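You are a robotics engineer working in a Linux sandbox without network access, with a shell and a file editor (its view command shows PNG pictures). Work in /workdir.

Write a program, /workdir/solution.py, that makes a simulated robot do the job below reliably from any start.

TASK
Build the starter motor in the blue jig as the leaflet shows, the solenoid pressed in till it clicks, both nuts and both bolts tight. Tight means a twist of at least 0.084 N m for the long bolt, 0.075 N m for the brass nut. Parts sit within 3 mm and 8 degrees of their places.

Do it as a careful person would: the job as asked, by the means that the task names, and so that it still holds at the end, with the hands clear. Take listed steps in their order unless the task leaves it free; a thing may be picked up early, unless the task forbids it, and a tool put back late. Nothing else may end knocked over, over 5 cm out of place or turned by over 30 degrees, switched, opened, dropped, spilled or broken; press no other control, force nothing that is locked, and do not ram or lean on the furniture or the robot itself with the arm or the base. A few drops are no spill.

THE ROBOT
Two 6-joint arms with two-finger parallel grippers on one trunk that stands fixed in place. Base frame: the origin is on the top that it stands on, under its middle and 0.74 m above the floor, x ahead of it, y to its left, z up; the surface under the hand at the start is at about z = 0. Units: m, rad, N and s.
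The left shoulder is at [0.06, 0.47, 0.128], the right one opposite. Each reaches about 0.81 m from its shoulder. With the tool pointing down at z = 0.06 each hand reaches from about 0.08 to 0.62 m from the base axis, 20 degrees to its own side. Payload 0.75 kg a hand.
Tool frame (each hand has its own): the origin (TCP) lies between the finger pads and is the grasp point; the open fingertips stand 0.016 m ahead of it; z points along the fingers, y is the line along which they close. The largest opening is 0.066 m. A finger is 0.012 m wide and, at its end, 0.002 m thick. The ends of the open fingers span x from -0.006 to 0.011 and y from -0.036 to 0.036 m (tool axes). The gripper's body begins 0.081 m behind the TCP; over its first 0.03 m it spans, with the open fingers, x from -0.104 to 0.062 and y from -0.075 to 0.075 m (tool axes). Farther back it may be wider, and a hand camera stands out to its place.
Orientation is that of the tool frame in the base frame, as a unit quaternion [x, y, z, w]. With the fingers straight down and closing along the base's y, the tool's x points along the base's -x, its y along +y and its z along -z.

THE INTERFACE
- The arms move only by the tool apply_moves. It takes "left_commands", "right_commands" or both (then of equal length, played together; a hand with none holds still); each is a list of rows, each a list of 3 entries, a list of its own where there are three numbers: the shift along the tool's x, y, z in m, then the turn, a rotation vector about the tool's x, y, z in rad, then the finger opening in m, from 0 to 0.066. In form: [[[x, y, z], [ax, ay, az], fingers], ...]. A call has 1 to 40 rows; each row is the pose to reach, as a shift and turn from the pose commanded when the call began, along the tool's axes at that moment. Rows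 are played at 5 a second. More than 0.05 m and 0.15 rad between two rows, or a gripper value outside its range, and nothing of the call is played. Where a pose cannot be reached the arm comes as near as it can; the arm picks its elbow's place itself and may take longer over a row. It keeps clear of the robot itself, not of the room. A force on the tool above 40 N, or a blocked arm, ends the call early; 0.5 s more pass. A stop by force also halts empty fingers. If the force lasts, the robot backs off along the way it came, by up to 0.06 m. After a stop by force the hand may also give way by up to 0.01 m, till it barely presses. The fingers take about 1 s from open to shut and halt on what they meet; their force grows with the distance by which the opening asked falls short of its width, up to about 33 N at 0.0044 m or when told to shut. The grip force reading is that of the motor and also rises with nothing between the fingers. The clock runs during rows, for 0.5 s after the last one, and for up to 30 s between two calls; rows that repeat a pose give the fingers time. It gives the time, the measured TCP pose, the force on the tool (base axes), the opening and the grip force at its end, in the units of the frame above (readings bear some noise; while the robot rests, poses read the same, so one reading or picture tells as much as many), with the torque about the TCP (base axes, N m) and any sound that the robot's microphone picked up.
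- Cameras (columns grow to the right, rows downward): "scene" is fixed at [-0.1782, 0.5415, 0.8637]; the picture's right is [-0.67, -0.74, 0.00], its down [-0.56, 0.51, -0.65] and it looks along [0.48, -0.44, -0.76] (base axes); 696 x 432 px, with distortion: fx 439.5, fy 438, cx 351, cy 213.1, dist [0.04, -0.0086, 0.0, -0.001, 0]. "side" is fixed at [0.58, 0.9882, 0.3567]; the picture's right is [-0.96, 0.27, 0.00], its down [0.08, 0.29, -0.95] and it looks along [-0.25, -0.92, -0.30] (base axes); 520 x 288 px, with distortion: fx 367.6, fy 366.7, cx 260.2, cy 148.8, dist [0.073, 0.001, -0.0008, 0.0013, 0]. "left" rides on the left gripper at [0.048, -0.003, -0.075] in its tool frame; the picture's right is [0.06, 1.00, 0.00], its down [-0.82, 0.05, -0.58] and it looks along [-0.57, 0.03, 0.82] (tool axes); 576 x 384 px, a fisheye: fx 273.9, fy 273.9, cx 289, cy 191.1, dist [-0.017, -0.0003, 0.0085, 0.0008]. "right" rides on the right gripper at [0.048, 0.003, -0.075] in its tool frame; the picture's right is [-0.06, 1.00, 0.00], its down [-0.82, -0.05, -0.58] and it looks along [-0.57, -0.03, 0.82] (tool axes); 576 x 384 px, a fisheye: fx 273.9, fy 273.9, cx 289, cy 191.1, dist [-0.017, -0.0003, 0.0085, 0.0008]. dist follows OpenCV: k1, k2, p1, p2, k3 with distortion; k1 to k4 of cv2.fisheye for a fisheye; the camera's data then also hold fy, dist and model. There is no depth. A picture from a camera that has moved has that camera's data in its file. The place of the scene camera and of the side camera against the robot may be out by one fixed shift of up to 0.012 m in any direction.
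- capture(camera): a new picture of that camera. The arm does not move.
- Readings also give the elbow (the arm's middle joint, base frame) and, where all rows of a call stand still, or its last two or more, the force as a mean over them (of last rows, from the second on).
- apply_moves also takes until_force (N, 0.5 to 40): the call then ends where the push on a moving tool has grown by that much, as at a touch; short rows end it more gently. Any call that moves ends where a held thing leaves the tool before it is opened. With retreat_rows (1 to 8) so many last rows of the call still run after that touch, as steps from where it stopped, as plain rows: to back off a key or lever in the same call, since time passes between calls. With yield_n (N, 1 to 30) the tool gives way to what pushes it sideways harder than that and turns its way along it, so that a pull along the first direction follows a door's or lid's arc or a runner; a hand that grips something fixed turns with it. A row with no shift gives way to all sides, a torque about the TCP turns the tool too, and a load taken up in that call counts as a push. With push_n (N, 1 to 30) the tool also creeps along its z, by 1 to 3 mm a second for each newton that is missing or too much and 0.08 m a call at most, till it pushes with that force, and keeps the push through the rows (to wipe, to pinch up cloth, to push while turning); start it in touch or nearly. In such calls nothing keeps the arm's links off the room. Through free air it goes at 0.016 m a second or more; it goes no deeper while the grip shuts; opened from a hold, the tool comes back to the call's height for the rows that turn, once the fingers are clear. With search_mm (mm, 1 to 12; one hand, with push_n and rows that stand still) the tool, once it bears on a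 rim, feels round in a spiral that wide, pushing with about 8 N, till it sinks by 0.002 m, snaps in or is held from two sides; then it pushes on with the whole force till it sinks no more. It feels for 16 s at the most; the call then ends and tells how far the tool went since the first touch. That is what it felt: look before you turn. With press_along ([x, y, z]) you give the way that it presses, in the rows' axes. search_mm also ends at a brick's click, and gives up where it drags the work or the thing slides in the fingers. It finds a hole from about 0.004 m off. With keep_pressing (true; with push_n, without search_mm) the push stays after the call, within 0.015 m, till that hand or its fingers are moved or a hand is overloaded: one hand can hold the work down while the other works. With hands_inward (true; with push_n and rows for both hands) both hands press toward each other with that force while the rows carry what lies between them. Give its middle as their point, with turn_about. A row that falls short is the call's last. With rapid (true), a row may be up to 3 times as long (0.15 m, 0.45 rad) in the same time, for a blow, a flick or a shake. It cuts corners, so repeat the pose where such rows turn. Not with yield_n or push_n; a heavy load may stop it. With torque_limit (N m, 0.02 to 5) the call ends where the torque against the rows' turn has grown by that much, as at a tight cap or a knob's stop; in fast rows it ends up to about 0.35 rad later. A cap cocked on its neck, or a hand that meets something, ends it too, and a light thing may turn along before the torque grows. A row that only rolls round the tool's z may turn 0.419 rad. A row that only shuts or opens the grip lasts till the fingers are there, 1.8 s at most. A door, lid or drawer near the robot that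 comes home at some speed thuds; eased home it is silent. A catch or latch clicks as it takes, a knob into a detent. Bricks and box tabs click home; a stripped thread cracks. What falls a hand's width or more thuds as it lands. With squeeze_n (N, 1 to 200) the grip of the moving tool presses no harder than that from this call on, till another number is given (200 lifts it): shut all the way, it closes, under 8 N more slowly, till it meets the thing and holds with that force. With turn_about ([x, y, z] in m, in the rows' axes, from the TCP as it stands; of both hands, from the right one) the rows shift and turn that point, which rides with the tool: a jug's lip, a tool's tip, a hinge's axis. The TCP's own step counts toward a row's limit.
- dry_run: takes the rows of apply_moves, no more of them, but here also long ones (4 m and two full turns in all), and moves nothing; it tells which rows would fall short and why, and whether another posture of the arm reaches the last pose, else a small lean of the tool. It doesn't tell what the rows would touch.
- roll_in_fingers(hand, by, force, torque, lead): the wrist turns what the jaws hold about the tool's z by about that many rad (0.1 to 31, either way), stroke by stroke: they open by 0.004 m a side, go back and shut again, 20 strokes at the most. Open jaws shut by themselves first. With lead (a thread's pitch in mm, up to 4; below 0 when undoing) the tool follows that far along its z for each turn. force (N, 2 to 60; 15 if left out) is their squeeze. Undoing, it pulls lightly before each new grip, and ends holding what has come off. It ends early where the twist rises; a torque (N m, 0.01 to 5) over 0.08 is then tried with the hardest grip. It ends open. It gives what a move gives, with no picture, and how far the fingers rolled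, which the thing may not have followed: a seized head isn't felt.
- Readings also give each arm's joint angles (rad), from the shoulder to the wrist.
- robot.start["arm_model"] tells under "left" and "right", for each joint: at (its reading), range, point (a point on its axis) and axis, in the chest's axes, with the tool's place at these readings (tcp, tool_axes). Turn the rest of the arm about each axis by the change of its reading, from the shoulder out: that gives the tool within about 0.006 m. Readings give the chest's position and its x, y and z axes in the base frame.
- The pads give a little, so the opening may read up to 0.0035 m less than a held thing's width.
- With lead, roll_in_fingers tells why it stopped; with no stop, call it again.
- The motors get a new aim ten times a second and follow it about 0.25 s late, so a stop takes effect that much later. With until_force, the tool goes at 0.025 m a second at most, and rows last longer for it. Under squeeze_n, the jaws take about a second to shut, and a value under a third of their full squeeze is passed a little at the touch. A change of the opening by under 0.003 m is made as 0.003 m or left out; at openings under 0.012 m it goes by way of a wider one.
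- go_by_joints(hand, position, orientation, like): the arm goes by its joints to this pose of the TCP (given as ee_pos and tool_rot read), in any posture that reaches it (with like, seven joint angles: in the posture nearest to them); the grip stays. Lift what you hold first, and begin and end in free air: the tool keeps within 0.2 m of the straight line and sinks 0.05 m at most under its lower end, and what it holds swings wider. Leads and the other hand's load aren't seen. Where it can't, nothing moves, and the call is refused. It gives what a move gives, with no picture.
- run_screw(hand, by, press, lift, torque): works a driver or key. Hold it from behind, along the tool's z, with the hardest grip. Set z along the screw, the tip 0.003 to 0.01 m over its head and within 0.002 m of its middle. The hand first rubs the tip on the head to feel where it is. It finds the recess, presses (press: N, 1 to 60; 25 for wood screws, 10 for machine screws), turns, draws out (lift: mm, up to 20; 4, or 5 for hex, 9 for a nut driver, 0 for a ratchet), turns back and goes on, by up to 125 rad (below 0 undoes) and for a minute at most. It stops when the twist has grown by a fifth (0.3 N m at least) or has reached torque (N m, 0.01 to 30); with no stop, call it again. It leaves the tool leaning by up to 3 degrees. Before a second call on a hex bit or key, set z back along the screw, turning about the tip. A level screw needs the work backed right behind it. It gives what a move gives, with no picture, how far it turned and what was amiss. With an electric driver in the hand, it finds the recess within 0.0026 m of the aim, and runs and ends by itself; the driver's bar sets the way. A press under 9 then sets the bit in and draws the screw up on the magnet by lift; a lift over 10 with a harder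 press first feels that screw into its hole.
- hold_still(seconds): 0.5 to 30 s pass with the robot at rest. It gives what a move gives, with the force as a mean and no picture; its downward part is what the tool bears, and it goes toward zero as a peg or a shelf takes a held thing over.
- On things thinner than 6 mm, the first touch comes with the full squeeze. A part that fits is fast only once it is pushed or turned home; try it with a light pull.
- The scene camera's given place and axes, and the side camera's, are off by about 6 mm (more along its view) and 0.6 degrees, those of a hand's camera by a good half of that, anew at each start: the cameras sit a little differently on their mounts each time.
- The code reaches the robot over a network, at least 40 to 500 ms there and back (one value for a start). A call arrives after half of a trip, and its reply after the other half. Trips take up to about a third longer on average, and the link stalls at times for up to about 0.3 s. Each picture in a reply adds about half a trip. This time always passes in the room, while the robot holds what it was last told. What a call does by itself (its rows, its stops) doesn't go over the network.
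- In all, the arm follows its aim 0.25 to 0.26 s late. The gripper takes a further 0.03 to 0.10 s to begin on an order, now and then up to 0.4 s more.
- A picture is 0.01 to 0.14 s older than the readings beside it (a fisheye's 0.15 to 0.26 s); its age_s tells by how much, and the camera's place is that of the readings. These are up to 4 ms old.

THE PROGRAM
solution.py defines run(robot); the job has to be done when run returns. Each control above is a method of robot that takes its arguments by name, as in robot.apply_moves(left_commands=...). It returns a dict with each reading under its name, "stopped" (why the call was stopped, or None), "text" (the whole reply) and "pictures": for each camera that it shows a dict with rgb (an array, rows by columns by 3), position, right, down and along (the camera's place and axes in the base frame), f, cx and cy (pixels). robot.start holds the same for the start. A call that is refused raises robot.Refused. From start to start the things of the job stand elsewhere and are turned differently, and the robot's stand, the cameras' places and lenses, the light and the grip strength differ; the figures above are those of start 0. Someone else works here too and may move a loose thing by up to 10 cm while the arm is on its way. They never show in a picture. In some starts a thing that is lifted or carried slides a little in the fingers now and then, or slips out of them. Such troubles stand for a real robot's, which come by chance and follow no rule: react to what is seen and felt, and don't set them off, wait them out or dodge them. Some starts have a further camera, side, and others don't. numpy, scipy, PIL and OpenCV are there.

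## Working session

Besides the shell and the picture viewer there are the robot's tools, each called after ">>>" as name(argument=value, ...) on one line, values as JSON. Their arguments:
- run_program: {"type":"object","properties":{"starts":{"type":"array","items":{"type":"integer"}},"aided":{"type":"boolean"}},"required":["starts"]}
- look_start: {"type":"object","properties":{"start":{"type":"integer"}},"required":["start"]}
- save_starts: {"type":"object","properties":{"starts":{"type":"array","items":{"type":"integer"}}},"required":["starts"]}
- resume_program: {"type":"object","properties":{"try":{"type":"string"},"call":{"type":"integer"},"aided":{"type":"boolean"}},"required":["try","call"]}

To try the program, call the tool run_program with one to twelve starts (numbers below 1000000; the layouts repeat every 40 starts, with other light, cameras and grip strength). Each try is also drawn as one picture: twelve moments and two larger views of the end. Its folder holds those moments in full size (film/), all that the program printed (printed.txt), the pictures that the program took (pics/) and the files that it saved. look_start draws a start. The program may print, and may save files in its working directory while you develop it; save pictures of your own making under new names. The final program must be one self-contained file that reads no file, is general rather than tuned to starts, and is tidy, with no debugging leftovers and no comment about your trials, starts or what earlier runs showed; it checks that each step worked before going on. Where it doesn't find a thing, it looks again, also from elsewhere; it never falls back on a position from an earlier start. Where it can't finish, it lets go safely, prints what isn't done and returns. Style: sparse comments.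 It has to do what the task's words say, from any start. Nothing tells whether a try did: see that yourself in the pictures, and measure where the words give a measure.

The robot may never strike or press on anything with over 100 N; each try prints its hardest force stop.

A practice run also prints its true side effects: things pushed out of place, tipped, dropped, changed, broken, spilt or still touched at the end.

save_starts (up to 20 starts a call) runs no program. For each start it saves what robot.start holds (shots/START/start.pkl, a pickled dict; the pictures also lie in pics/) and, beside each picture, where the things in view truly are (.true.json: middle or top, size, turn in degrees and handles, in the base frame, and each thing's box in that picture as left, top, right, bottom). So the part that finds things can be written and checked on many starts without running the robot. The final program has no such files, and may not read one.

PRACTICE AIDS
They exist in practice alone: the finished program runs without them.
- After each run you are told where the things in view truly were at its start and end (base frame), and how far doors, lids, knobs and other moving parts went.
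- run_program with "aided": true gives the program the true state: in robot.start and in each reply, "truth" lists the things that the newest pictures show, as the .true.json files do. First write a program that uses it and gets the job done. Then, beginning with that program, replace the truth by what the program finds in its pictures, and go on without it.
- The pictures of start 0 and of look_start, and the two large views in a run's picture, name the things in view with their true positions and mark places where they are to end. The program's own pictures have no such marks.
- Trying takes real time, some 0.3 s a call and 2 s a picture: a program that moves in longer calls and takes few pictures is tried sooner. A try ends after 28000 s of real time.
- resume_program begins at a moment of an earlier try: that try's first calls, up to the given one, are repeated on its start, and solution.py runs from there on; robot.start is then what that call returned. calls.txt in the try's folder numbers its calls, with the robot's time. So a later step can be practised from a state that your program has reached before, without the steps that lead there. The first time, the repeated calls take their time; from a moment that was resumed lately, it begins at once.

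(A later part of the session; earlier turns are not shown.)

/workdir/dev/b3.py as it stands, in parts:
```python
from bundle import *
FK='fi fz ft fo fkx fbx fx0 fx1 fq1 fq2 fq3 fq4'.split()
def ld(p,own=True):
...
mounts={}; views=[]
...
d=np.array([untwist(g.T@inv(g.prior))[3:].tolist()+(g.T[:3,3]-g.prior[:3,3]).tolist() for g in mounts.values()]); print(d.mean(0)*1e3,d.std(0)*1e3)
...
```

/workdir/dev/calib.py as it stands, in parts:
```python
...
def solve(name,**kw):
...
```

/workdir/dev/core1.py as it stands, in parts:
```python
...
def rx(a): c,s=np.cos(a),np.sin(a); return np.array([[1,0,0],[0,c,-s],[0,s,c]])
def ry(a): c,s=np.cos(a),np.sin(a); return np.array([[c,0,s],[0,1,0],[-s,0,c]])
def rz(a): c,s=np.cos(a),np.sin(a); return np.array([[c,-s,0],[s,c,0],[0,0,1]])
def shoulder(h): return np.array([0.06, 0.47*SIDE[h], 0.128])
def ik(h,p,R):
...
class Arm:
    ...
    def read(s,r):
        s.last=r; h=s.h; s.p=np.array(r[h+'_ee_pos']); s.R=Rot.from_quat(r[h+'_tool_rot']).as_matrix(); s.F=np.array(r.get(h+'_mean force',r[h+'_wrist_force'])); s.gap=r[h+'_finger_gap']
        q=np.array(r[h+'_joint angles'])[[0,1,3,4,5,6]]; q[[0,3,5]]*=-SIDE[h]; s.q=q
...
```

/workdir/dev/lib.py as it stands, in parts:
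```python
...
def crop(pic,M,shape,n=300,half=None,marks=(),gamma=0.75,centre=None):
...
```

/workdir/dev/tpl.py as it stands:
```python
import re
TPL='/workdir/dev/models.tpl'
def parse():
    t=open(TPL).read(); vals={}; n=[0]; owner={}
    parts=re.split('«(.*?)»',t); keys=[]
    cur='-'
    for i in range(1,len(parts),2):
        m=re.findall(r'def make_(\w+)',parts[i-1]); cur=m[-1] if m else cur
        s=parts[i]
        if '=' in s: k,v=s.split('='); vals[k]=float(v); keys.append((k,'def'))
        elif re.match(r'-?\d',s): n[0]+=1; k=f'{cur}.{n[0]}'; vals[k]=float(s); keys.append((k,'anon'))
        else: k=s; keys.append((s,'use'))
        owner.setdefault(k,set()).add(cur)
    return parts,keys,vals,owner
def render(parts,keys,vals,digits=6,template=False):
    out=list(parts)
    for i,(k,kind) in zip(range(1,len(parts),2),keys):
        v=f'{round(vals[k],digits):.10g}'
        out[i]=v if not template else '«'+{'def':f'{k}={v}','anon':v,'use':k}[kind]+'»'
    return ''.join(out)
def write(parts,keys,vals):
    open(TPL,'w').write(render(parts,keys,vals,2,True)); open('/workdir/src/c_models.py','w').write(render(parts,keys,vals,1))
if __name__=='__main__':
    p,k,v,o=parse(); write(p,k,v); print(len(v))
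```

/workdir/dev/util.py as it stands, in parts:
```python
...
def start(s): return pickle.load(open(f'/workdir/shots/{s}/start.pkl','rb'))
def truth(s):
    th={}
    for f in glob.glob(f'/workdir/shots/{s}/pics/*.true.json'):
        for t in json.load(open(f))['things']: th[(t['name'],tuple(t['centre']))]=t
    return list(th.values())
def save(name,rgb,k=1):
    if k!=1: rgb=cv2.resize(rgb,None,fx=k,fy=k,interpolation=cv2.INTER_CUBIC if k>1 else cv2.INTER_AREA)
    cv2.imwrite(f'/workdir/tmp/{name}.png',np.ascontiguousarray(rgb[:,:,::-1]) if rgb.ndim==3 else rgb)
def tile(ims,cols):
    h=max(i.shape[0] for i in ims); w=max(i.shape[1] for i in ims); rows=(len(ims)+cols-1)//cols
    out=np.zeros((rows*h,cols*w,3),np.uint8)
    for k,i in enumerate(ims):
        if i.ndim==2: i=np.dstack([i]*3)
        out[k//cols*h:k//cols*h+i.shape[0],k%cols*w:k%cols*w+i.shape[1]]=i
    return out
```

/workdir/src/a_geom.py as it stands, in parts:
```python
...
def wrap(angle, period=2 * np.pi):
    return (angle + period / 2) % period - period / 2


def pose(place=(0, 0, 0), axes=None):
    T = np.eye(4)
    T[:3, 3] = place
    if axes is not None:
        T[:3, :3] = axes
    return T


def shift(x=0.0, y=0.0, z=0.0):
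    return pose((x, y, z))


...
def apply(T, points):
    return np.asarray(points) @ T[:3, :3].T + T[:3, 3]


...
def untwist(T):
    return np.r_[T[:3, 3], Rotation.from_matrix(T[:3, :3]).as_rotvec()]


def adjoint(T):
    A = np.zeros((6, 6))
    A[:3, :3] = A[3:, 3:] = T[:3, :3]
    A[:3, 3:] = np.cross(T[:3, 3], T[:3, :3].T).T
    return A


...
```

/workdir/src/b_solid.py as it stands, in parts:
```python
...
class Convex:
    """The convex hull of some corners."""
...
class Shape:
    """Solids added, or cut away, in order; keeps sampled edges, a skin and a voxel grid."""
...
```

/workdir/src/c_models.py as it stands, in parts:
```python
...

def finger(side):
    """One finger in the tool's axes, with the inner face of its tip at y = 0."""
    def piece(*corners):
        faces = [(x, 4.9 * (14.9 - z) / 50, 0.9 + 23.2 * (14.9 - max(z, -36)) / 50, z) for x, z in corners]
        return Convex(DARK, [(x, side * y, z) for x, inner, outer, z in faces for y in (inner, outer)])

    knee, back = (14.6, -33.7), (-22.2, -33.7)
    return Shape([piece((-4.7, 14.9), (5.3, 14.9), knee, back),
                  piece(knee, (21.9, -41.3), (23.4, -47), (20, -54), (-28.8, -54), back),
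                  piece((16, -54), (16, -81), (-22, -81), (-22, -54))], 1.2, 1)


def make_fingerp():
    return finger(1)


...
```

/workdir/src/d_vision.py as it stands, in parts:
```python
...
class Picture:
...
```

View /workdir/tmp/o.png

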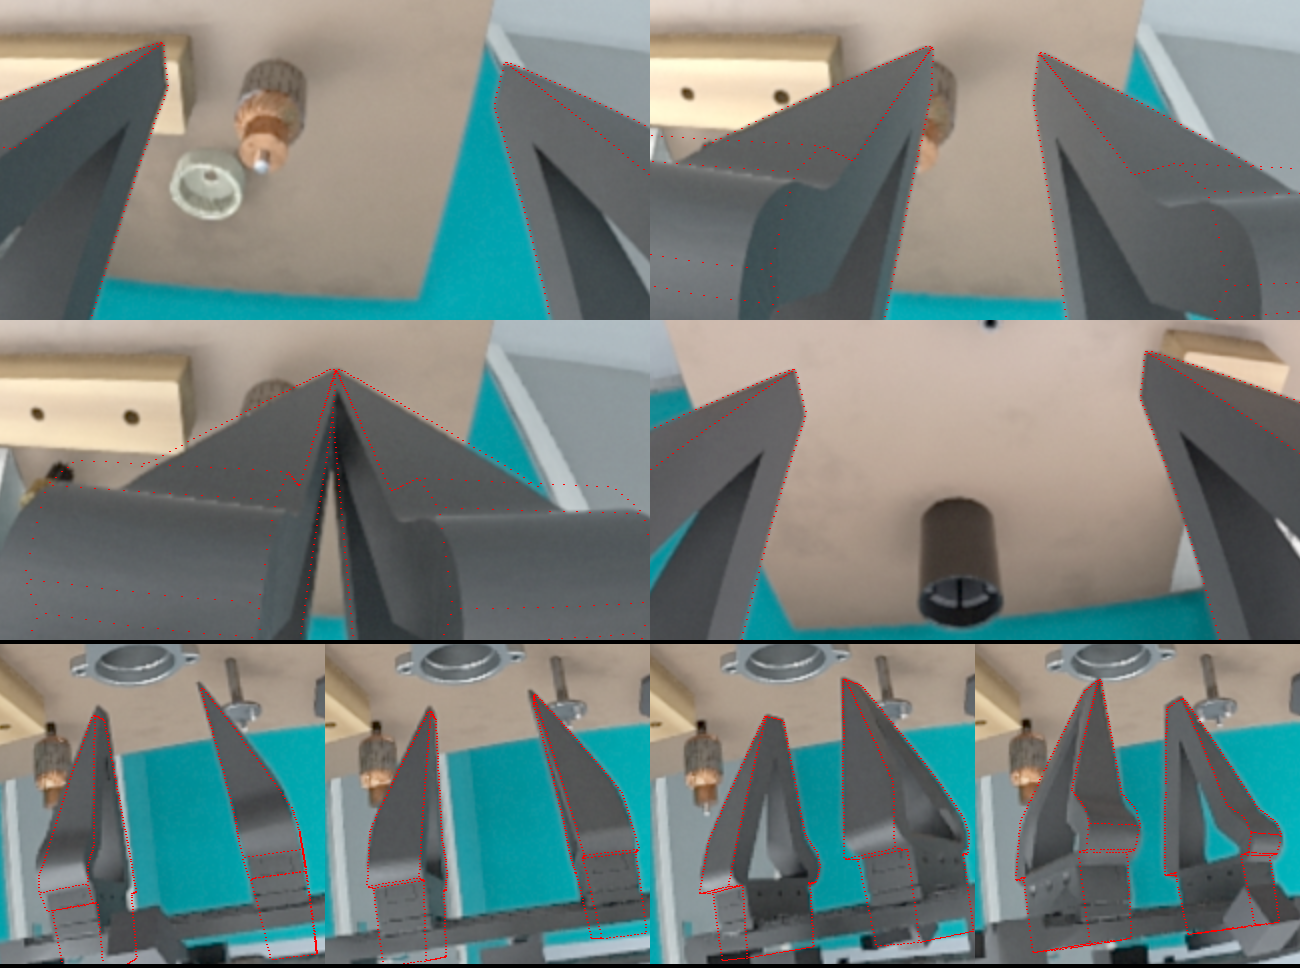

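```bash
cd /workdir/dev && python3 - <<'E'
s=open('models.tpl').read()
a=s.index('def finger(side)'); b=s.index('def make_fingerp')
s=s[:a]+'''def finger(side):
    """One finger in the tool's axes, with the inner face of its tip at y = 0."""
    def piece(*corners):
        faces = [(x, «fi=4.9» * (16 - z) / 50, «ft=0.9» + «fo=23.2» * (16 - max(z, -35)) / 50, z) for x, z in corners]
        return Convex(DARK, [(x, side * y, z) for x, inner, outer, z in faces for y in (inner, outer)])

    knee, back = («fkx=18», «fkz=-35»), («fbx=-20», «fkz»)
    return Shape([piece((«fx0=-1.4», 16), («fx1=8.6», 16), knee, back),
                  piece(knee, («fq1=24», «fq2=-42»), («fq3=26», -47), (23, -53), («fq4=-25.5», -53), back),
                  piece((19, -53), (19, -81), (-19, -81), (-19, -53))], 1.2, 1)


'''+s[b:]
open('models.tpl','w').write(s)
s=open('b3.py').read().replace("'fi fz ft","'fi fkz ft")
s+="pickle.dump({k:g.T for k,g in mounts.items()},open('mounts.pkl','wb'))\nprint(d[:8,3:]*1e3)\n"
open('b3.py','w').write(s)
E
python3 tpl.py; python3 b3.py | tail -12; python3 b2.py "(1,0.8,0.8,0.7,0.7)" | tail -2; cat ../src/c_models.py
```

```text
214
0.8 1s fing 0.51 fing 0.59
fi:4.9>4.1 ft:0.9>-0.4 fo:23.2>25.0 fkx:18.0>18.6 fkz:-35.0>-38.7 fbx:-20.0>-20.8 fq1:24.0>27.6 fq2:-42.0>-47.5
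[-0.2852 -0.1183 -0.6639 -0.9149  0.1904  0.5333] [3.0431 3.4668 3.2712 2.7276 1.7479 3.2769]
{'fi': 4.07, 'ft': -0.42, 'fo': 25.05, 'fkx': 18.62, 'fkz': -38.7, 'fbx': -20.76, 'fx0': -1.87, 'fx1': 8.1, 'fq1': 27.61, 'fq2': -47.55, 'fq3': 26.0, 'fq4': -25.4}
[[ 2.5022 -0.924  -1.7853]
 [-2.7503 -1.656   4.9797]
 [-1.6292 -1.975  -2.3957]
 [-0.6428  0.9745  0.4309]
 [-6.6871 -0.796   4.4266]
 [ 2.663  -1.476  -2.9478]
 [ 0.9575  0.5152  0.1542]
 [-4.4667  0.5656  4.8515]]
nose.37:30.9>29.8 s1:58.4>57.6 p1:23.9>24.8
[(10, array([325. , -29.7]), -90.0), (5, array([325.1, -29.9]), -90.03), (3, array([324.6, -80.1]), -90.04), (22, array([324.8, -30.2]), -89.96), (14, array([325.1, -29.8]), -90.07), (24, array([325.4, -79.7]), -89.87), (38, array([325.4, -29.8]), -89.86)]

PINS = [polar(51.8, 180), polar(51.8, -54.4)]
EARS = [(0, 42), (0, -42)]
SIDE_BORE = (64, 0)
STUDS = [(0, 15.4), (0, -15.4)]
PLANET_PINS = [polar(15.2, a) for a in (90, 210, 330)]
EYE = (64, 15.4)


def finger(side):
    """One finger in the tool's axes, with the inner face of its tip at y = 0."""
    def piece(*corners):
        faces = [(x, 4.1 * (16 - z) / 50, -0.4 + 25 * (16 - max(z, -35)) / 50, z) for x, z in corners]
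        return Convex(DARK, [(x, side * y, z) for x, inner, outer, z in faces for y in (inner, outer)])

    knee, back = (18.6, -38.7), (-20.8, -38.7)
    return Shape([piece((-1.9, 16), (8.1, 16), knee, back),
                  piece(knee, (27.6, -47.6), (26, -47), (23, -53), (-25.4, -53), back),
                  piece((19, -53), (19, -81), (-19, -81), (-19, -53))], 1.2, 1)


def make_fingerp():
    return finger(1)


def make_fingerm():
    return finger(-1)


def make_jig():
    return Shape([
        block(BLUE, -94.8, 105, -65.9, 60, 0, 7.9, rounded=7.9),
        block(BLUE, -65.5, 59.9, -49.4, -40.2, 7.9, 46.3), block(BLUE, -65.5, 59.9, 34.4, 43.7, 7.9, 46.3),
        block(BLUE, -69.7, 63.9, -55.9, 48.1, 46.3, 53.7, rounded=6), tube(CUT, 28.3, 46.3, 53.7),
        *[Turned(STEEL, [(0, 53.7), (4, 53.7), (4, 59.6), (2.4, 62.4), (0, 62.4)], at) for at in PINS],
        *[tube(STEEL, 6.8, 7.9, 9, at=(x, y)) for x in (-83, 93.2) for y in (-54.1, 48.1)]], 3, 1.5)


def make_nose():
    return Shape([
        tube(STEEL, 24.7, 0, 11.9), plate(STEEL, [(0, 0, 39.8), *[(x, y, 11) for x, y in PINS]], 11.9, 19.2),
        tube(STEEL, 35.2, 19.2, 55.6), plate(STEEL, [(0, 0, 36.6), (*SIDE_BORE, 28.6)], 55.6, 66.6),
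        *[plate(STEEL, [(x, y, 7.7), (x, y * 0.75, 10.7)], 55.6, 66.6) for x, y in EARS],
        tube(STEEL, 23.4, 39.8, 55.6, at=SIDE_BORE), tube(STEEL, 1.9, 66.6, 72, at=(84.9, 0)),
        Turned(CUT, [(0, 0), (16.7, 0), (16.7, 31.5), (22, 31.5), (26.8, 29.8), (26.8, 53.6), (30.5, 53.6),
                     (30.5, 66.6), (0, 66.6)]),
        tube(CUT, 15.2, 57.6, 66.6, at=SIDE_BORE), tube(CUT, 11.8, 41.2, 57.6, at=SIDE_BORE),
        *[tube(CUT, 4.7, 11.9, 19.2, at=at) for at in PINS], *[tube(CUT, 3.4, 55.6, 66.6, at=at) for at in EARS]])


def make_pinion():
    return Shape([
        tube(DARK, 11.3, 0, 24.8), tube(DARK, 7.8, 24.8, 32.2),
        Turned(OLIVE, [(0, 32.2), (15.8, 32.2), (19.6, 35.2), (19.6, 55.8), (18.1, 58.3), (0, 58.3)]),
        tube(STEEL, 12.9, 58.3, 76),
        Turned(CUT, [(0, 0), (5.9, 0), (5.9, 73.5), (8, 76), (0, 76)])], 1.5, 0.7)


def make_ring():
    return Shape([
        tube(CREAM, 30, 0, 25), tube(CUT, 27.4, 22, 25), tube(CUT, 24.2, 4.2, 22),
        tube(CUT, 6.5, 0, 4.2)], 1.5, 0.7)


def make_carrier():
    return Shape([
        tube(STEEL, 5.5, 0, 61), tube(STEEL, 21.9, 61, 64.7),
        *[Turned(STEEL, [(0, 64.7), (2.9, 64.7), (2.9, 75.3), (2.9 - 1.2, 75.3 + 1.3), (0, 75.3 + 1.3)], at)
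          for at in PLANET_PINS]], 1.2, 0.6)


def make_planet():
    return Shape([tube(DARK, 9.9, 0, 12), Turned(COPPER, [(2.4, 0), (5, 0), (5, 12.4), (2.4, 12.4)]),
                  tube(CUT, 2.4, 0, 13)], 1, 0.5)


def make_bearing():
    return Shape([tube(WHITE, 26.9, 0, 2), tube(WHITE, 10.5, 2, 10.5),
                  Turned(CUT, [(0, 0), (6.8, 0), (6.8, 7.5), (8.1, 10.5), (0, 10.5)])], 1.5, 0.5)


def make_armature():
    return Shape([
        tube(DARK, 5.4, 0, 12.5), tube(STEEL, 5.6, 12.5, 24.5),
        Turned(COPPER, [(0, 24.5), (14.8, 24.5), (19.1, 27.5), (22.1, 33.4), (0, 33.4)]), tube(STEEL, 22.2, 33.4, 71.9),
        Turned(COPPER, [(0, 71.9), (20.1, 71.9), (20.6, 79), (13.9, 87.6), (13.9, 107.2), (0, 107.2)]),
        Turned(STEEL, [(0, 107.2), (3.9, 107.2), (3.9, 119), (4.1, 120), (0, 120)])], 1.5, 0.7)


def make_barrel():
    return Shape([tube(DARK, 32.6, 0, 90, 30.1), tube(DARK, 30.1, 22.9, 68.1, 23.4)], 2, 0.8)


def make_plunger():
    return Shape([Turned(STEEL, [(0, 0), (10.9 - 1.5, 0), (10.9, 1.5), (10.9, 42.5), (10.9 - 1.5, 44), (0, 44)])], 1.2, 0.6)


def make_solenoid():
    return Shape([
        tube(STEEL, 14.9, 0, 7.3, 11.5), tube(GOLD, 25.6, 7.3, 66.5), tube(DARK, 25.1, 66.5, 74.6),
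        *[tube(DARK, 5.8, 74.6, 79.8, at=at) for at in STUDS],
        *[Turned(COPPER, [(0, 79.8), (2.9, 79.8), (2.9, 96), (3.1, 97), (0, 97)], at) for at in STUDS],
        block(BRASS, 14.6, 14.7, -3, 3, 74.6, 85), tube(CUT, 2, 7.3, 11, at=(20, 0))], 1.5, 0.7)


def make_brushes():
    holders = ((OLIVE, 45), (DARK, 135), (OLIVE, 225), (DARK, 315))
    pigtail = [(21.9, -0.3, 11.8), (21.6, 9.5, 14.3), (14, 21.4, 3.6)]
    return Shape([
        tube(OLIVE, 33, 0, 1.6, 14.9),
        *[block(stuff, 16.6, 27.8, -5.7, 5.7, 1.6, 11.6, degrees=angle) for stuff, angle in holders],
        *[piece for _, angle in holders[:3] for piece in wire(COPPER, 1.3, *apply(rz(angle * DEG), pigtail))],
        block(DARK, 25.3, 39.6, -5.2, 5.2, 4.9, 12.5, degrees=6.5),
        *wire(DARK, 2.7, (39, 5, 9.1), (44.4, 6.1, 5.8), (47.2, 8, -8.4), (54, 11.5, -12.2)),
        tube(COPPER, 8.6, -13.8, -13.8 + 1.2, 5.2, at=EYE)], 1.5, 0.6)


def make_cover():
    notch = (-30, 55.9)
    return Shape([
        tube(DARK, 35.4, 0, 22.9, 33.3), prism(CUT, [(0, 0), *[polar(60, a) for a in notch]], 0, 22.9),
        *[block(DARK, 33.3, 35.4, 0, side, 0, 22.9, degrees=a) for a, side in zip(notch, (-0.8, 0.8))],
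        Turned(DARK, [(0, 22.9), (35.4, 22.9), (35.4, 23.2), (10.1, 25.6), (10.1, 37.5), (0, 37.5)]),
        *[tube(DARK, 7.4, 5.3, 24.5, 4.2, at) for at in EARS]], 1.5, 0.7)


def make_nut():
    return Shape([tube(BRASS, 8, 0, 2), hexagon(BRASS, 11, 2, 9), tube(CUT, 4, 0, 9)], 0.8, 0.4)


def make_bolt():
    return Shape([tube(STEEL, 2.5, 0, 125.4), tube(STEEL, 6.7, 125.4, 125.4 + 1.5), hexagon(STEEL, 10.4, 125.4 + 1.5, 134)], 1, 0.5)
```

```bash
cd /workdir/dev && python3 - <<'E'
s=open('models.tpl').read()
a=s.index('def finger(side)'); b=s.index('def make_fingerp')
s=s[:a]+'''def finger(side):
    """One finger in the tool's axes, with the inner face of its tip at y = 0."""
    def piece(*corners):
        faces = [(x, 0.098 * (16 - z), 0.9 + «fo=23.2» * (16 - max(z, -35)) / 50, z) for x, z in corners]
        return Convex(DARK, [(x, side * y, z) for x, inner, outer, z in faces for y in (inner, outer)])

    knee, back = («fkx=18.3», -37), («fbx=-20.5», -37)
    return Shape([piece((«fx0=-1.4», 16), («fx1=8.6», 16), knee, back),
                  piece(knee, (25, -44), (26, -49), (23, -53), (-25.5, -53), back),
                  piece((19, -53), (19, -81), (-19, -81), (-19, -53))], 1.2, 1)


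'''+s[b:]
open('models.tpl','w').write(s)
s=open('b3.py').read().replace("'fi fkz ft fo fkx fbx fx0 fx1 fq1 fq2 fq3 fq4'","'fo fkx fbx fx0 fx1'")
open('b3.py','w').write(s)
E
python3 tpl.py; python3 b3.py | tail -11|head -3
cat > k1.py <<'E'
from lib import *
import core1 as c1
np.set_printoptions(precision=1,suppress=True,linewidth=170)
db=pickle.load(open('db.pkl','rb')); st=pickle.load(open('state.pkl','rb')); mo=pickle.load(open('mounts.pkl','rb'))
out=[]
for i,(s,p,_) in enumerate(db):
    if 'hand' not in p: continue
    h=p['hand']; T=st[i]@inv(mo[s,h]); q=c1.ik(h,p['tp'],p['tR']); qt=c1.ik(h,T[:3,3],T[:3,:3])
    out.append((s,h,p['q'],p.get('cq'),pose(p['tp'],p['tR']),T))
    if s==5 and qt is not None: print(h,np.round(q,2).tolist(),wrap(qt-q)*1e3,untwist(inv(pose(p['tp'],p['tR']))@T)*1e3)
pickle.dump(out,open('kin.pkl','wb'))
E
python3 k1.py
```

```text
207
fo:23.2>24.9 fkx:18.3>17.5 fbx:-20.5>-22.3 fx0:-1.4>-3.1 fx1:8.6>7.6
[ 0.1918 -1.2079 -0.2051 -1.1946  0.2716  0.8938] [2.4309 2.8703 3.0405 2.8069 1.7851 3.3194]
{'fo': 24.85, 'fkx': 17.53, 'fbx': -22.3, 'fx0': -3.15, 'fx1': 7.57}
left [-0.97, -0.05, 1.73, -0.15, 1.07, -1.46] [ 36.8  -2.3  -3.4 -57.4  42.7  35.1] [ -3.9   5.5  -3.8 -25.6  41.7 -24.4]
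left [-1.32, -0.41, 2.33, 0.54, 0.56, -2.18] [ 48.1 -14.9  11.5 -85.2  19.1  70.9] [-11.5  10.2  -0.1 -42.4  -3.3 -36.8]
left [-0.9, 0.35, 1.07, -0.03, 1.63, 1.47] [ 32.6   4.5 -17.1 -42.5  44.2  26.5] [  7.2  -4.5  -3.7  33.3 -37.3  -1.9]
left [-1.54, -0.41, 2.0, 0.47, 1.24, -0.94] [ 29.9 -13.6  12.8 -41.6  32.4  23.4] [  8.7  10.9   1.9 -16.8  52.1 -15.6]
left [-1.13, 0.3, 1.29, 0.12, 1.46, -1.1] [ 25.2  -3.7  -1.3 -39.7  40.2  20.5] [  0.5   9.3  -1.1 -16.2  50.7  -8.7]
left [-1.15, 0.28, 0.92, 0.04, 1.86, -0.96] [ 27.7 -12.8  11.4 -41.1  32.5  25.3] [ 2.2 10.4 -2.2 -4.  48.9 10. ]
left [-1.05, 0.39, 1.12, 0.01, 1.6, -0.8] [ 25.4  -2.5  -4.1 -38.3  42.2  19.9] [ 2.4  8.6 -2.5  1.5 51.8 -3.7]
left [-1.32, -0.04, 1.58, 0.26, 1.4, -0.95] [ 30.4  -8.8   6.3 -42.6  35.8  26.5] [  4.   10.7   0.7 -11.   53.3  -9.6]
left [-1.03, 0.26, 0.99, -0.03, 1.83, -0.5] [ 24.2  -5.4  -0.4 -36.4  39.4  18.9] [ 5.9  6.9 -3.  14.4 44.7  4.9]
left [-0.5, -0.53, 2.43, -0.81, 0.84, 0.48] [ 64.1  14.7  -6.5 -62.3  67.4  52.3] [ -2.2   2.3  -4.7  43.5   7.2 -36.5]
left [-1.26, -0.23, 1.9, 0.43, 1.1, 0.67] [ 43.1 -13.    6.4 -53.   27.3  41.7] [ 13.1  -4.2   1.3  50.    8.2 -21.2]
left [-0.72, 0.22, 1.17, -0.18, 1.61, 1.55] [ 33.4   8.8 -22.6 -43.5  46.7  24.7] [  5.5  -3.4  -5.3  27.  -38.7  -2.5]
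left [-1.22, 0.05, 1.49, 0.19, 1.25, -2.55] [ 33.5  -4.2  -2.9 -54.2  37.5  31.7] [ -9.4   1.   -0.8 -53.9  -6.3 -16.6]
left [-0.98, -0.15, 1.87, -0.1, 1.01, -0.67] [ 35.3  -4.5   1.6 -51.   39.3  31.5] [  2.4   7.6  -2.5   4.8  44.2 -26.9]
left [-1.07, 0.42, 1.02, 0.01, 1.66, -1.48] [ 28.4   6.7 -21.1 -44.7  52.7  23.8] [ -4.1   6.9  -3.2 -33.3  47.4   0.5]
right [1.17, 0.28, 1.45, -0.09, 0.95, 2.37] [ -1.3 -16.2  19.5  29.4 -36.   28.6] [ 4.9 -0.8 -3.2 -5.3 39.6 46.9]
right [1.38, 0.16, 1.51, -0.34, 1.08, 1.79] [  6.5 -13.   16.8  25.8 -29.2  39. ] [  8.    0.7  -2.6 -20.8  31.4  44.8]
right [1.02, 0.07, 1.73, 0.11, 0.69, -2.78] [ -2.9 -28.6  44.3  28.2 -63.   29.2] [ 0.2 -1.3 -4.2 30.5 39.4 54.9]
right [1.44, 0.37, 0.95, -0.33, 1.51, 2.31] [  2.8 -10.1  12.9  31.  -29.6  26.6] [ 7.6 -2.2 -2.   1.7 42.2 25.4]
right [1.19, -0.22, 1.81, -0.04, 1.04, 0.67] [  7.1 -16.3  12.7  26.7 -23.   34.2] [  3.3   6.7  -3.5 -37.4  -4.1  41.9]
right [1.03, 0.05, 1.65, 0.14, 1.01, 0.33] [ -1.5 -24.9  28.   33.1 -37.7  28.2] [  1.    4.7  -4.2 -37.  -23.8  48. ]
right [1.22, 0.54, 0.92, -0.28, 1.46, -1.74] [ -3.7 -19.2  27.7  31.7 -36.5  26.4] [ -3.5  -2.3  -1.8  31.6 -26.4  31.9]
right [1.06, 0.14, 1.23, 0.16, 1.42, 1.2] [  6.8 -23.2  24.4  25.9 -37.4  31.9] [  7.6   4.4  -3.9 -42.6  14.1  30.4]
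right [1.32, 0.41, 1.22, -0.46, 1.24, -1.7] [ -4.7 -15.4  19.   35.2 -29.6  24. ] [ -3.7  -1.6  -1.7  28.  -29.5  38.3]
right [1.19, 0.42, 1.19, -0.12, 1.19, 2.41] [ -2.6 -11.9  12.6  35.2 -28.7  25.2] [ 5.7 -1.3 -2.8  5.4 41.6 41.2]
right [0.94, 0.19, 1.37, 0.11, 1.16, -1.91] [-10.4 -20.3  24.   39.6 -35.5  17.9] [ -1.3  -2.7  -4.1  41.5 -19.1  44.1]
right [0.99, 0.73, 0.56, 0.09, 1.74, -1.23] [-11.2 -33.9  57.2  41.1 -50.3  14.5] [ -2.5  -0.4  -2.7  13.1 -47.   22.2]
right [0.93, 0.04, 1.37, 0.33, 1.27, 1.74] [  1.9 -15.5  13.3  27.8 -33.2  27.9] [  7.4   2.1  -3.5 -29.   33.4  34.3]
right [1.06, 0.6, 0.58, 0.01, 1.86, -0.24] [ -6.2 -41.9  68.2  39.3 -57.4  21.4] [ -1.3   4.3  -2.5 -29.1 -39.   18. ]
right [1.5, 0.15, 1.63, -0.63, 1.16, 0.37] [  2.1 -16.2  18.5  38.4 -24.7  26.6] [  2.4   7.5  -2.5 -42.3  -8.6  39.2]
right [1.52, 0.4, 1.22, -0.62, 1.29, 2.98] [  1.7  -6.6   8.2  33.4 -23.8  25.5] [ 4.4 -6.2 -1.5 28.7 28.  32.8]
```

```bash
cd /workdir/dev && cat > k2.py <<'E'
from lib import *
import core1 as c1
np.set_printoptions(precision=1,suppress=True,linewidth=190)
D=pickle.load(open('kin.pkl','rb'))
def frames(h,q):
    T=pose(c1.shoulder(h)); F=[]
    T=T@rz(q[0]); F.append((T,2)); T=T@ry(q[1]); F.append((T,1)); T=T@shift(0.0596,0,0.3)@ry(q[2]); F.append((T,1))
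    T=T@shift(z=0.3)@rz(q[3]); F.append((T,2)); T=T@ry(q[4]); F.append((T,1)); T=T@rz(q[5])@shift(z=0.1997); F.append((T,2)); return F
def feats(h,q,cq):
    F=frames(h,q); Tt=F[-1][0]; J=np.array([adjoint(inv(Tt)@T)[:,3+a] for T,a in F]).T
    pts=[F[2][0][:3,3],F[3][0][:3,3],apply(Tt,[0.01,0,-0.11])]; m=[0.8,1.0,0.9]
    tau=np.array([sum(m[k]*np.cross(pts[k]-T[:3,3],[0,0,-9.81])@T[:3,a] for k in range(3) if k>=[0,0,1,2,2,2][j]) for j,(T,a) in enumerate(F)])
    B=adjoint(inv(Tt)@F[0][0]@rz(-q[0]))
    return dict(off=J,grav=(J*tau)[:,1:5],base=B[:,:3],btilt=B[:,3:5],tool=np.eye(6)[:,:3],trot=np.eye(6)[:,3:5],link=np.c_[adjoint(inv(Tt)@F[1][0])[:,2],adjoint(inv(Tt)@F[2][0])[:,2]],scale=J*q,back=J*np.sign(q-cq))
W=np.r_[np.ones(3)/0.001,np.ones(3)/0.003]
for terms in (['off'],['off','grav'],['off','base'],['off','tool','trot'],['off','link'],['off','scale'],['off','back'],['off','grav','base','btilt','tool','trot']):
    print(terms)
    for s in (10,5,3):
      for h in ('left','right'):
        d=[x for x in D if x[0]==s and x[1]==h and x[3] is not None]
        A=np.array([np.hstack([feats(h,x[2],x[3])[t] for t in terms]) for x in d]); y=np.array([untwist(inv(x[4])@x[5]) for x in d]); w=np.ones(len(d))
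        for _ in range(5):
            Aw=(A*W[:,None]*w[:,None,None]).reshape(-1,A.shape[2]); p=np.linalg.solve(Aw.T@Aw+np.eye(A.shape[2])/0.03**2,Aw.T@(y*W*w[:,None]).ravel()); r=y-A@p; w=1/np.sqrt(1+((r*W)**2).mean(1)/3)
        if s==10 or len(terms)>3 or terms[-1]=='grav': print('  ',s,h,len(d),np.median(abs(r),0)*1.48e3,p*1e3)
E
python3 k2.py
```

```text
['off']
   10 left 38 [3.  1.6 1.8 6.1 5.5 2.7] [-14.2 -17.2  17.2   9.7 -35.5 -14.7]
   10 right 22 [ 2.5  1.8  1.3 10.3  4.6  2.1] [-21.5   2.8 -15.7  23.9  51.3  10.7]
['off', 'grav']
   10 left 38 [3.1 1.5 1.2 5.6 5.8 2.8] [-14.  -22.9  37.3   9.7 -35.1 -14.6   0.6  -3.7  16.6   5. ]
   10 right 22 [2.2 1.7 0.9 9.  3.2 2.6] [-21.8  15.5  -9.   24.1  51.8  10.   -1.2  -1.6   2.2  -0.7]
   5 left 15 [1.1 1.4 0.6 2.7 4.6 1.1] [ 29.1  -5.1  -9.2 -44.6  36.9  24.3  -0.2   2.1  -5.9 -10.5]
   5 right 16 [2.5 1.  0.4 2.4 4.8 2.6] [ -2.6 -26.   -3.8  34.2 -26.7  25.    0.9   4.2   4.  -24. ]
   3 left 16 [1.4 0.9 0.5 3.1 3.3 1.4] [ 14.3  -6.9   4.7 -34.4  10.3 -10.4  -0.   -0.2  -3.4  -1.6]
   3 right 15 [2.3 1.5 0.6 3.9 1.3 1.9] [-18.  -17.8  13.5  57.    2.1 -42.4   0.2  -0.1   1.1  -8.3]
['off', 'base']
   10 left 38 [1.8 0.8 0.7 2.4 3.8 2.2] [ -2.8  -2.2   5.2   9.7 -38.7  -4.1  -7.3   0.3   2.4]
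   10 right 22 [2.6 1.  0.4 3.8 4.2 2.2] [-3.2 -3.9 -2.3 20.7 46.3 28.3  9.1 -2.2  1.3]
['off', 'tool', 'trot']
   10 left 38 [1.5 2.4 1.4 4.5 5.3 1.8] [-12.4 -12.9  18.2   9.8 -41.  -13.1   2.1  -0.5  -2.9  -2.1   1.8]
   10 right 22 [1.1 2.1 1.3 9.4 4.5 2.4] [-21.9   5.5 -16.6  23.9  50.1  10.4   1.6  -0.4  -1.2  -0.9   1.1]
['off', 'link']
   10 left 38 [3.  1.5 1.1 6.2 5.8 2.2] [-14.2  -9.3  12.7   9.8 -38.8 -14.8   1.7  -2.7]
   10 right 22 [ 2.2  1.7  1.  10.3  5.   2.5] [-21.6  -2.5  -7.9  24.2  49.7  10.6   0.4   2. ]
['off', 'scale']
   10 left 38 [2.1 1.3 0.8 4.7 5.2 4.4] [ -4.8 -19.1  19.6  10.6 -23.3 -14.4  10.7   5.6  -1.6 -10.7  -7.6   0.5]
   10 right 22 [2.2 1.7 1.2 8.6 3.6 1.8] [-21.3   6.3 -23.1  24.   48.5  10.2  -0.4  -5.3   3.1  -4.5   3.1  -0.5]
['off', 'back']
   10 left 38 [3.4 2.  1.8 5.9 5.3 3.1] [-13.9 -17.1  17.2   9.9 -35.8 -14.7   2.1   0.5  -0.1  -0.2   1.2   1.7]
   10 right 22 [2.3 2.4 0.9 9.4 4.9 2.4] [-22.1   3.8 -16.7  23.7  52.3  10.    0.5   0.4  -1.3  -1.4   1.   -0.4]
['off', 'grav', 'base', 'btilt', 'tool', 'trot']
   10 left 38 [0.5 0.6 0.5 2.3 4.  2.1] [ -2.8  -1.8   9.8  10.  -37.7  -4.2  -0.3  -1.1   4.2   0.3  -6.5  -0.2   0.8   1.1   1.1   1.3   0.   -1.5  -0.3   2. ]
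   10 right 22 [0.6 0.9 0.6 3.4 2.8 2. ] [ -4.3  -3.3 -11.3  15.2  47.   26.9   0.    1.2  -2.4  -0.6   7.6  -0.9   0.    2.2   7.2   1.8   0.4  -1.7   0.8  -1. ]
   5 left 15 [0.2 0.4 0.3 3.6 2.2 1.4] [  7.4   5.4  -9.7 -45.9  35.1   2.6  -0.6   1.8 -10.2 -13.   10.    5.2  -2.    0.1  -4.4   1.3  -0.1  -3.9  -2.9   0. ]
   5 right 16 [0.5 0.4 0.2 1.6 2.1 2. ] [-13.6  -0.3  -5.1  39.2 -31.7  14.3   0.3   2.1   5.7  -5.4  -5.2  -1.3   0.4   6.   -4.7   1.5   0.3  -1.   -0.7   0.4]
   3 left 16 [0.4 0.6 0.5 2.3 2.2 1.3] [ 10.4   3.1  -4.1 -34.   10.4 -14.2  -0.6  -0.2 -10.8  -4.    1.1   2.6  -1.    3.8   2.3   1.2  -0.1  -2.6   0.4  -1.6]
   3 right 15 [0.4 0.4 0.2 2.3 1.4 1.1] [-11.7   5.3 -14.1  57.4  -2.1 -35.6  -0.    2.9   6.5  -0.9   1.9  -5.3   3.6   5.2  -5.4   1.7   0.5   0.6  -1.6   0.4]
```

```bash
cd /workdir/dev && cat > t6.py <<'E'
from lib import *
import core1 as c1
np.set_printoptions(precision=4,suppress=True)
print({tuple(np.round(start(s)['chest position'],3)) for s in range(40)}, {t['foot_top_z'][0] for s in range(40) for t in truth(s)})
st=start(0); print(st['left_tool_rot'],st['left_ee_pos'],st['pictures']['left']['right'], st['arm_model']['left'] if 0 else '')
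print(st['text'][:200])
tr=pickle.load(open('../runs/009_start10/tr.pkl','rb'))
for h,q,qm,p,R,F,t in tr[:32:2]: print(h,np.round((c1.ik(h,p,R)-q)*1e3,1),F)
f=lambda n:cv2.imread(n)[:,:,::-1]
ims=[]
for s in range(40):
    P=start(s)['pictures']
    if 'side' in P and len(ims)<2: ims.append(cv2.resize(P['side']['rgb'],None,fx=1.3,fy=1.3))
fv=[x[3] for x in pickle.load(open('../runs/009_start10/log.pkl','rb')) if x[0]=='finger']
ims2=[]
for p in [fv[i] for i in (1,2,4,5)]:
    pic=Picture(p); M=inv(pic.given)@pose(*p['other']); ims2.append(crop(pic,M@rx(np.pi),type('o',(),dict(middle=np.array([0,0,0.07])))(),336,half=0.17,gamma=0.55))
save('o',np.vstack([tile(ims,2)[:,:1344],tile(ims2,4)]))
E
python3 t6.py; head -c 900 ../runs/009_start10/calls.txt
```

```text
{(np.float64(-0.0), np.float64(0.0), np.float64(0.128))} {0.0, -0.016, -0.001, -0.015, -0.017, -0.003, -0.004, -0.005, -0.025, -0.024, -0.008, -0.009, 0.004, -0.012, -0.014}
[0.001, 1.0, 0.005, -0.006] [0.3863, 0.2803, 0.2355] [-0.057   0.9983  0.0095] 
time: 0.0
left_ee_pos: [0.3863, 0.2803, 0.2355]
left_tool_rot: [0.001, 1.0, 0.005, -0.006]
left_wrist_force: [0.5, -0.1, 0.0]
left_torque: [-0.01, -0.01, 0.03]
left_finger_gap: 0.066
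left_grip_force: 
left [-1.9 18.  -2.7  1.   5.3  2.8] [ 1.3 -3.6 -0.9]
left [-4.8 10.9 -0.8  8.8 -0.9 -8. ] [ 1.8 -4.3  0.6]
left [-2.2  4.9 -1.1  1.5 -3.3 -4.2] [ 2.  -4.8  1. ]
left [-2.5 -1.6  2.6 -1.6  0.1 -0.1] [ 1.  -3.2  1.5]
left [ 0.6  5.9  4.7  7.7  7.3 -0.8] [-1.8  1.6 -2.5]
left [ 0.7  9.6  6.7  7.3  1.2 -1.4] [-0.9  1.7 -2.5]
left [-2.8 16.5  0.8 12.7  9.6 -9.5] [-0.2  1.  -2. ]
left [-3.2 22.3 -4.2 12.8 11.1 -8.5] [ 1.5 -3.1 -1.7]
left [-1.2 19.4  3.8  4.3 -0.5 -2.5] [ 2.8 -6.5  1.1]
left [-0.1 18.1  8.3  8.5  1.  -4.3] [ 2.1 -4.2  0. ]
left [-1.3 22.6  4.3 14.4  7.5 -7.8] [ 1.2 -0.9 -3. ]
left [-3.1 16.2 -3.5  5.2  3.7 -6.6] [ 1.1 -1.6 -0.9]
left [-2.6  9.7 -8.5  3.1  2.5 -2.6] [ 1.5 -3.   0.6]
left [-4.6  3.8 -9.9  4.1  3.8 -4.2] [-0.5  0.4  1.6]
left [-1.7 -2.1 -1.2  1.5 -2.3 -5. ] [ 0.   0.5 -0.4]
left [-3.  -6.2  3.5  3.7  2.  -2.8] [-0.8  0.2  1.6]
1 2.6 s apply_moves
2 5.2 s apply_moves
3 7.4 s apply_moves
4 8.6 s apply_moves
5 8.7 s capture
6 9.7 s apply_moves
7 11.3 s apply_moves
8 12.6 s apply_moves
9 12.6 s capture
10 13.7 s apply_moves
11 15.2 s apply_moves
12 16.5 s apply_moves
13 16.6 s capture
14 17.6 s apply_moves
15 20.4 s apply_moves
16 21.6 s apply_moves
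17 21.7 s capture
18 22.8 s apply_moves
19 27.8 s apply_moves
20 29.0 s apply_moves
21 29.1 s capture
22 30.1 s apply_moves
23 36.7 s apply_moves
24 37.9 s apply_moves
25 38.0 s capture
26 39.1 s apply_moves
27 43.1 s apply_moves
28 44.3 s apply_moves
29 44.4 s capture
30 45.4 s apply_moves
31 48.2 s apply_moves
32 49.4 s apply_moves
33 49.5 s capture
34 50.6 s apply_moves
35 53.4 s apply_moves
36 54.6 s apply_moves
37 54.7 s capture
38 55.7 s apply_moves
39 58.9 s apply_moves
40 60.1 s apply_moves
41 60.2 s capture
42 61.5 s apply_moves
43 64.3 s apply_moves
44 65.5 s
```

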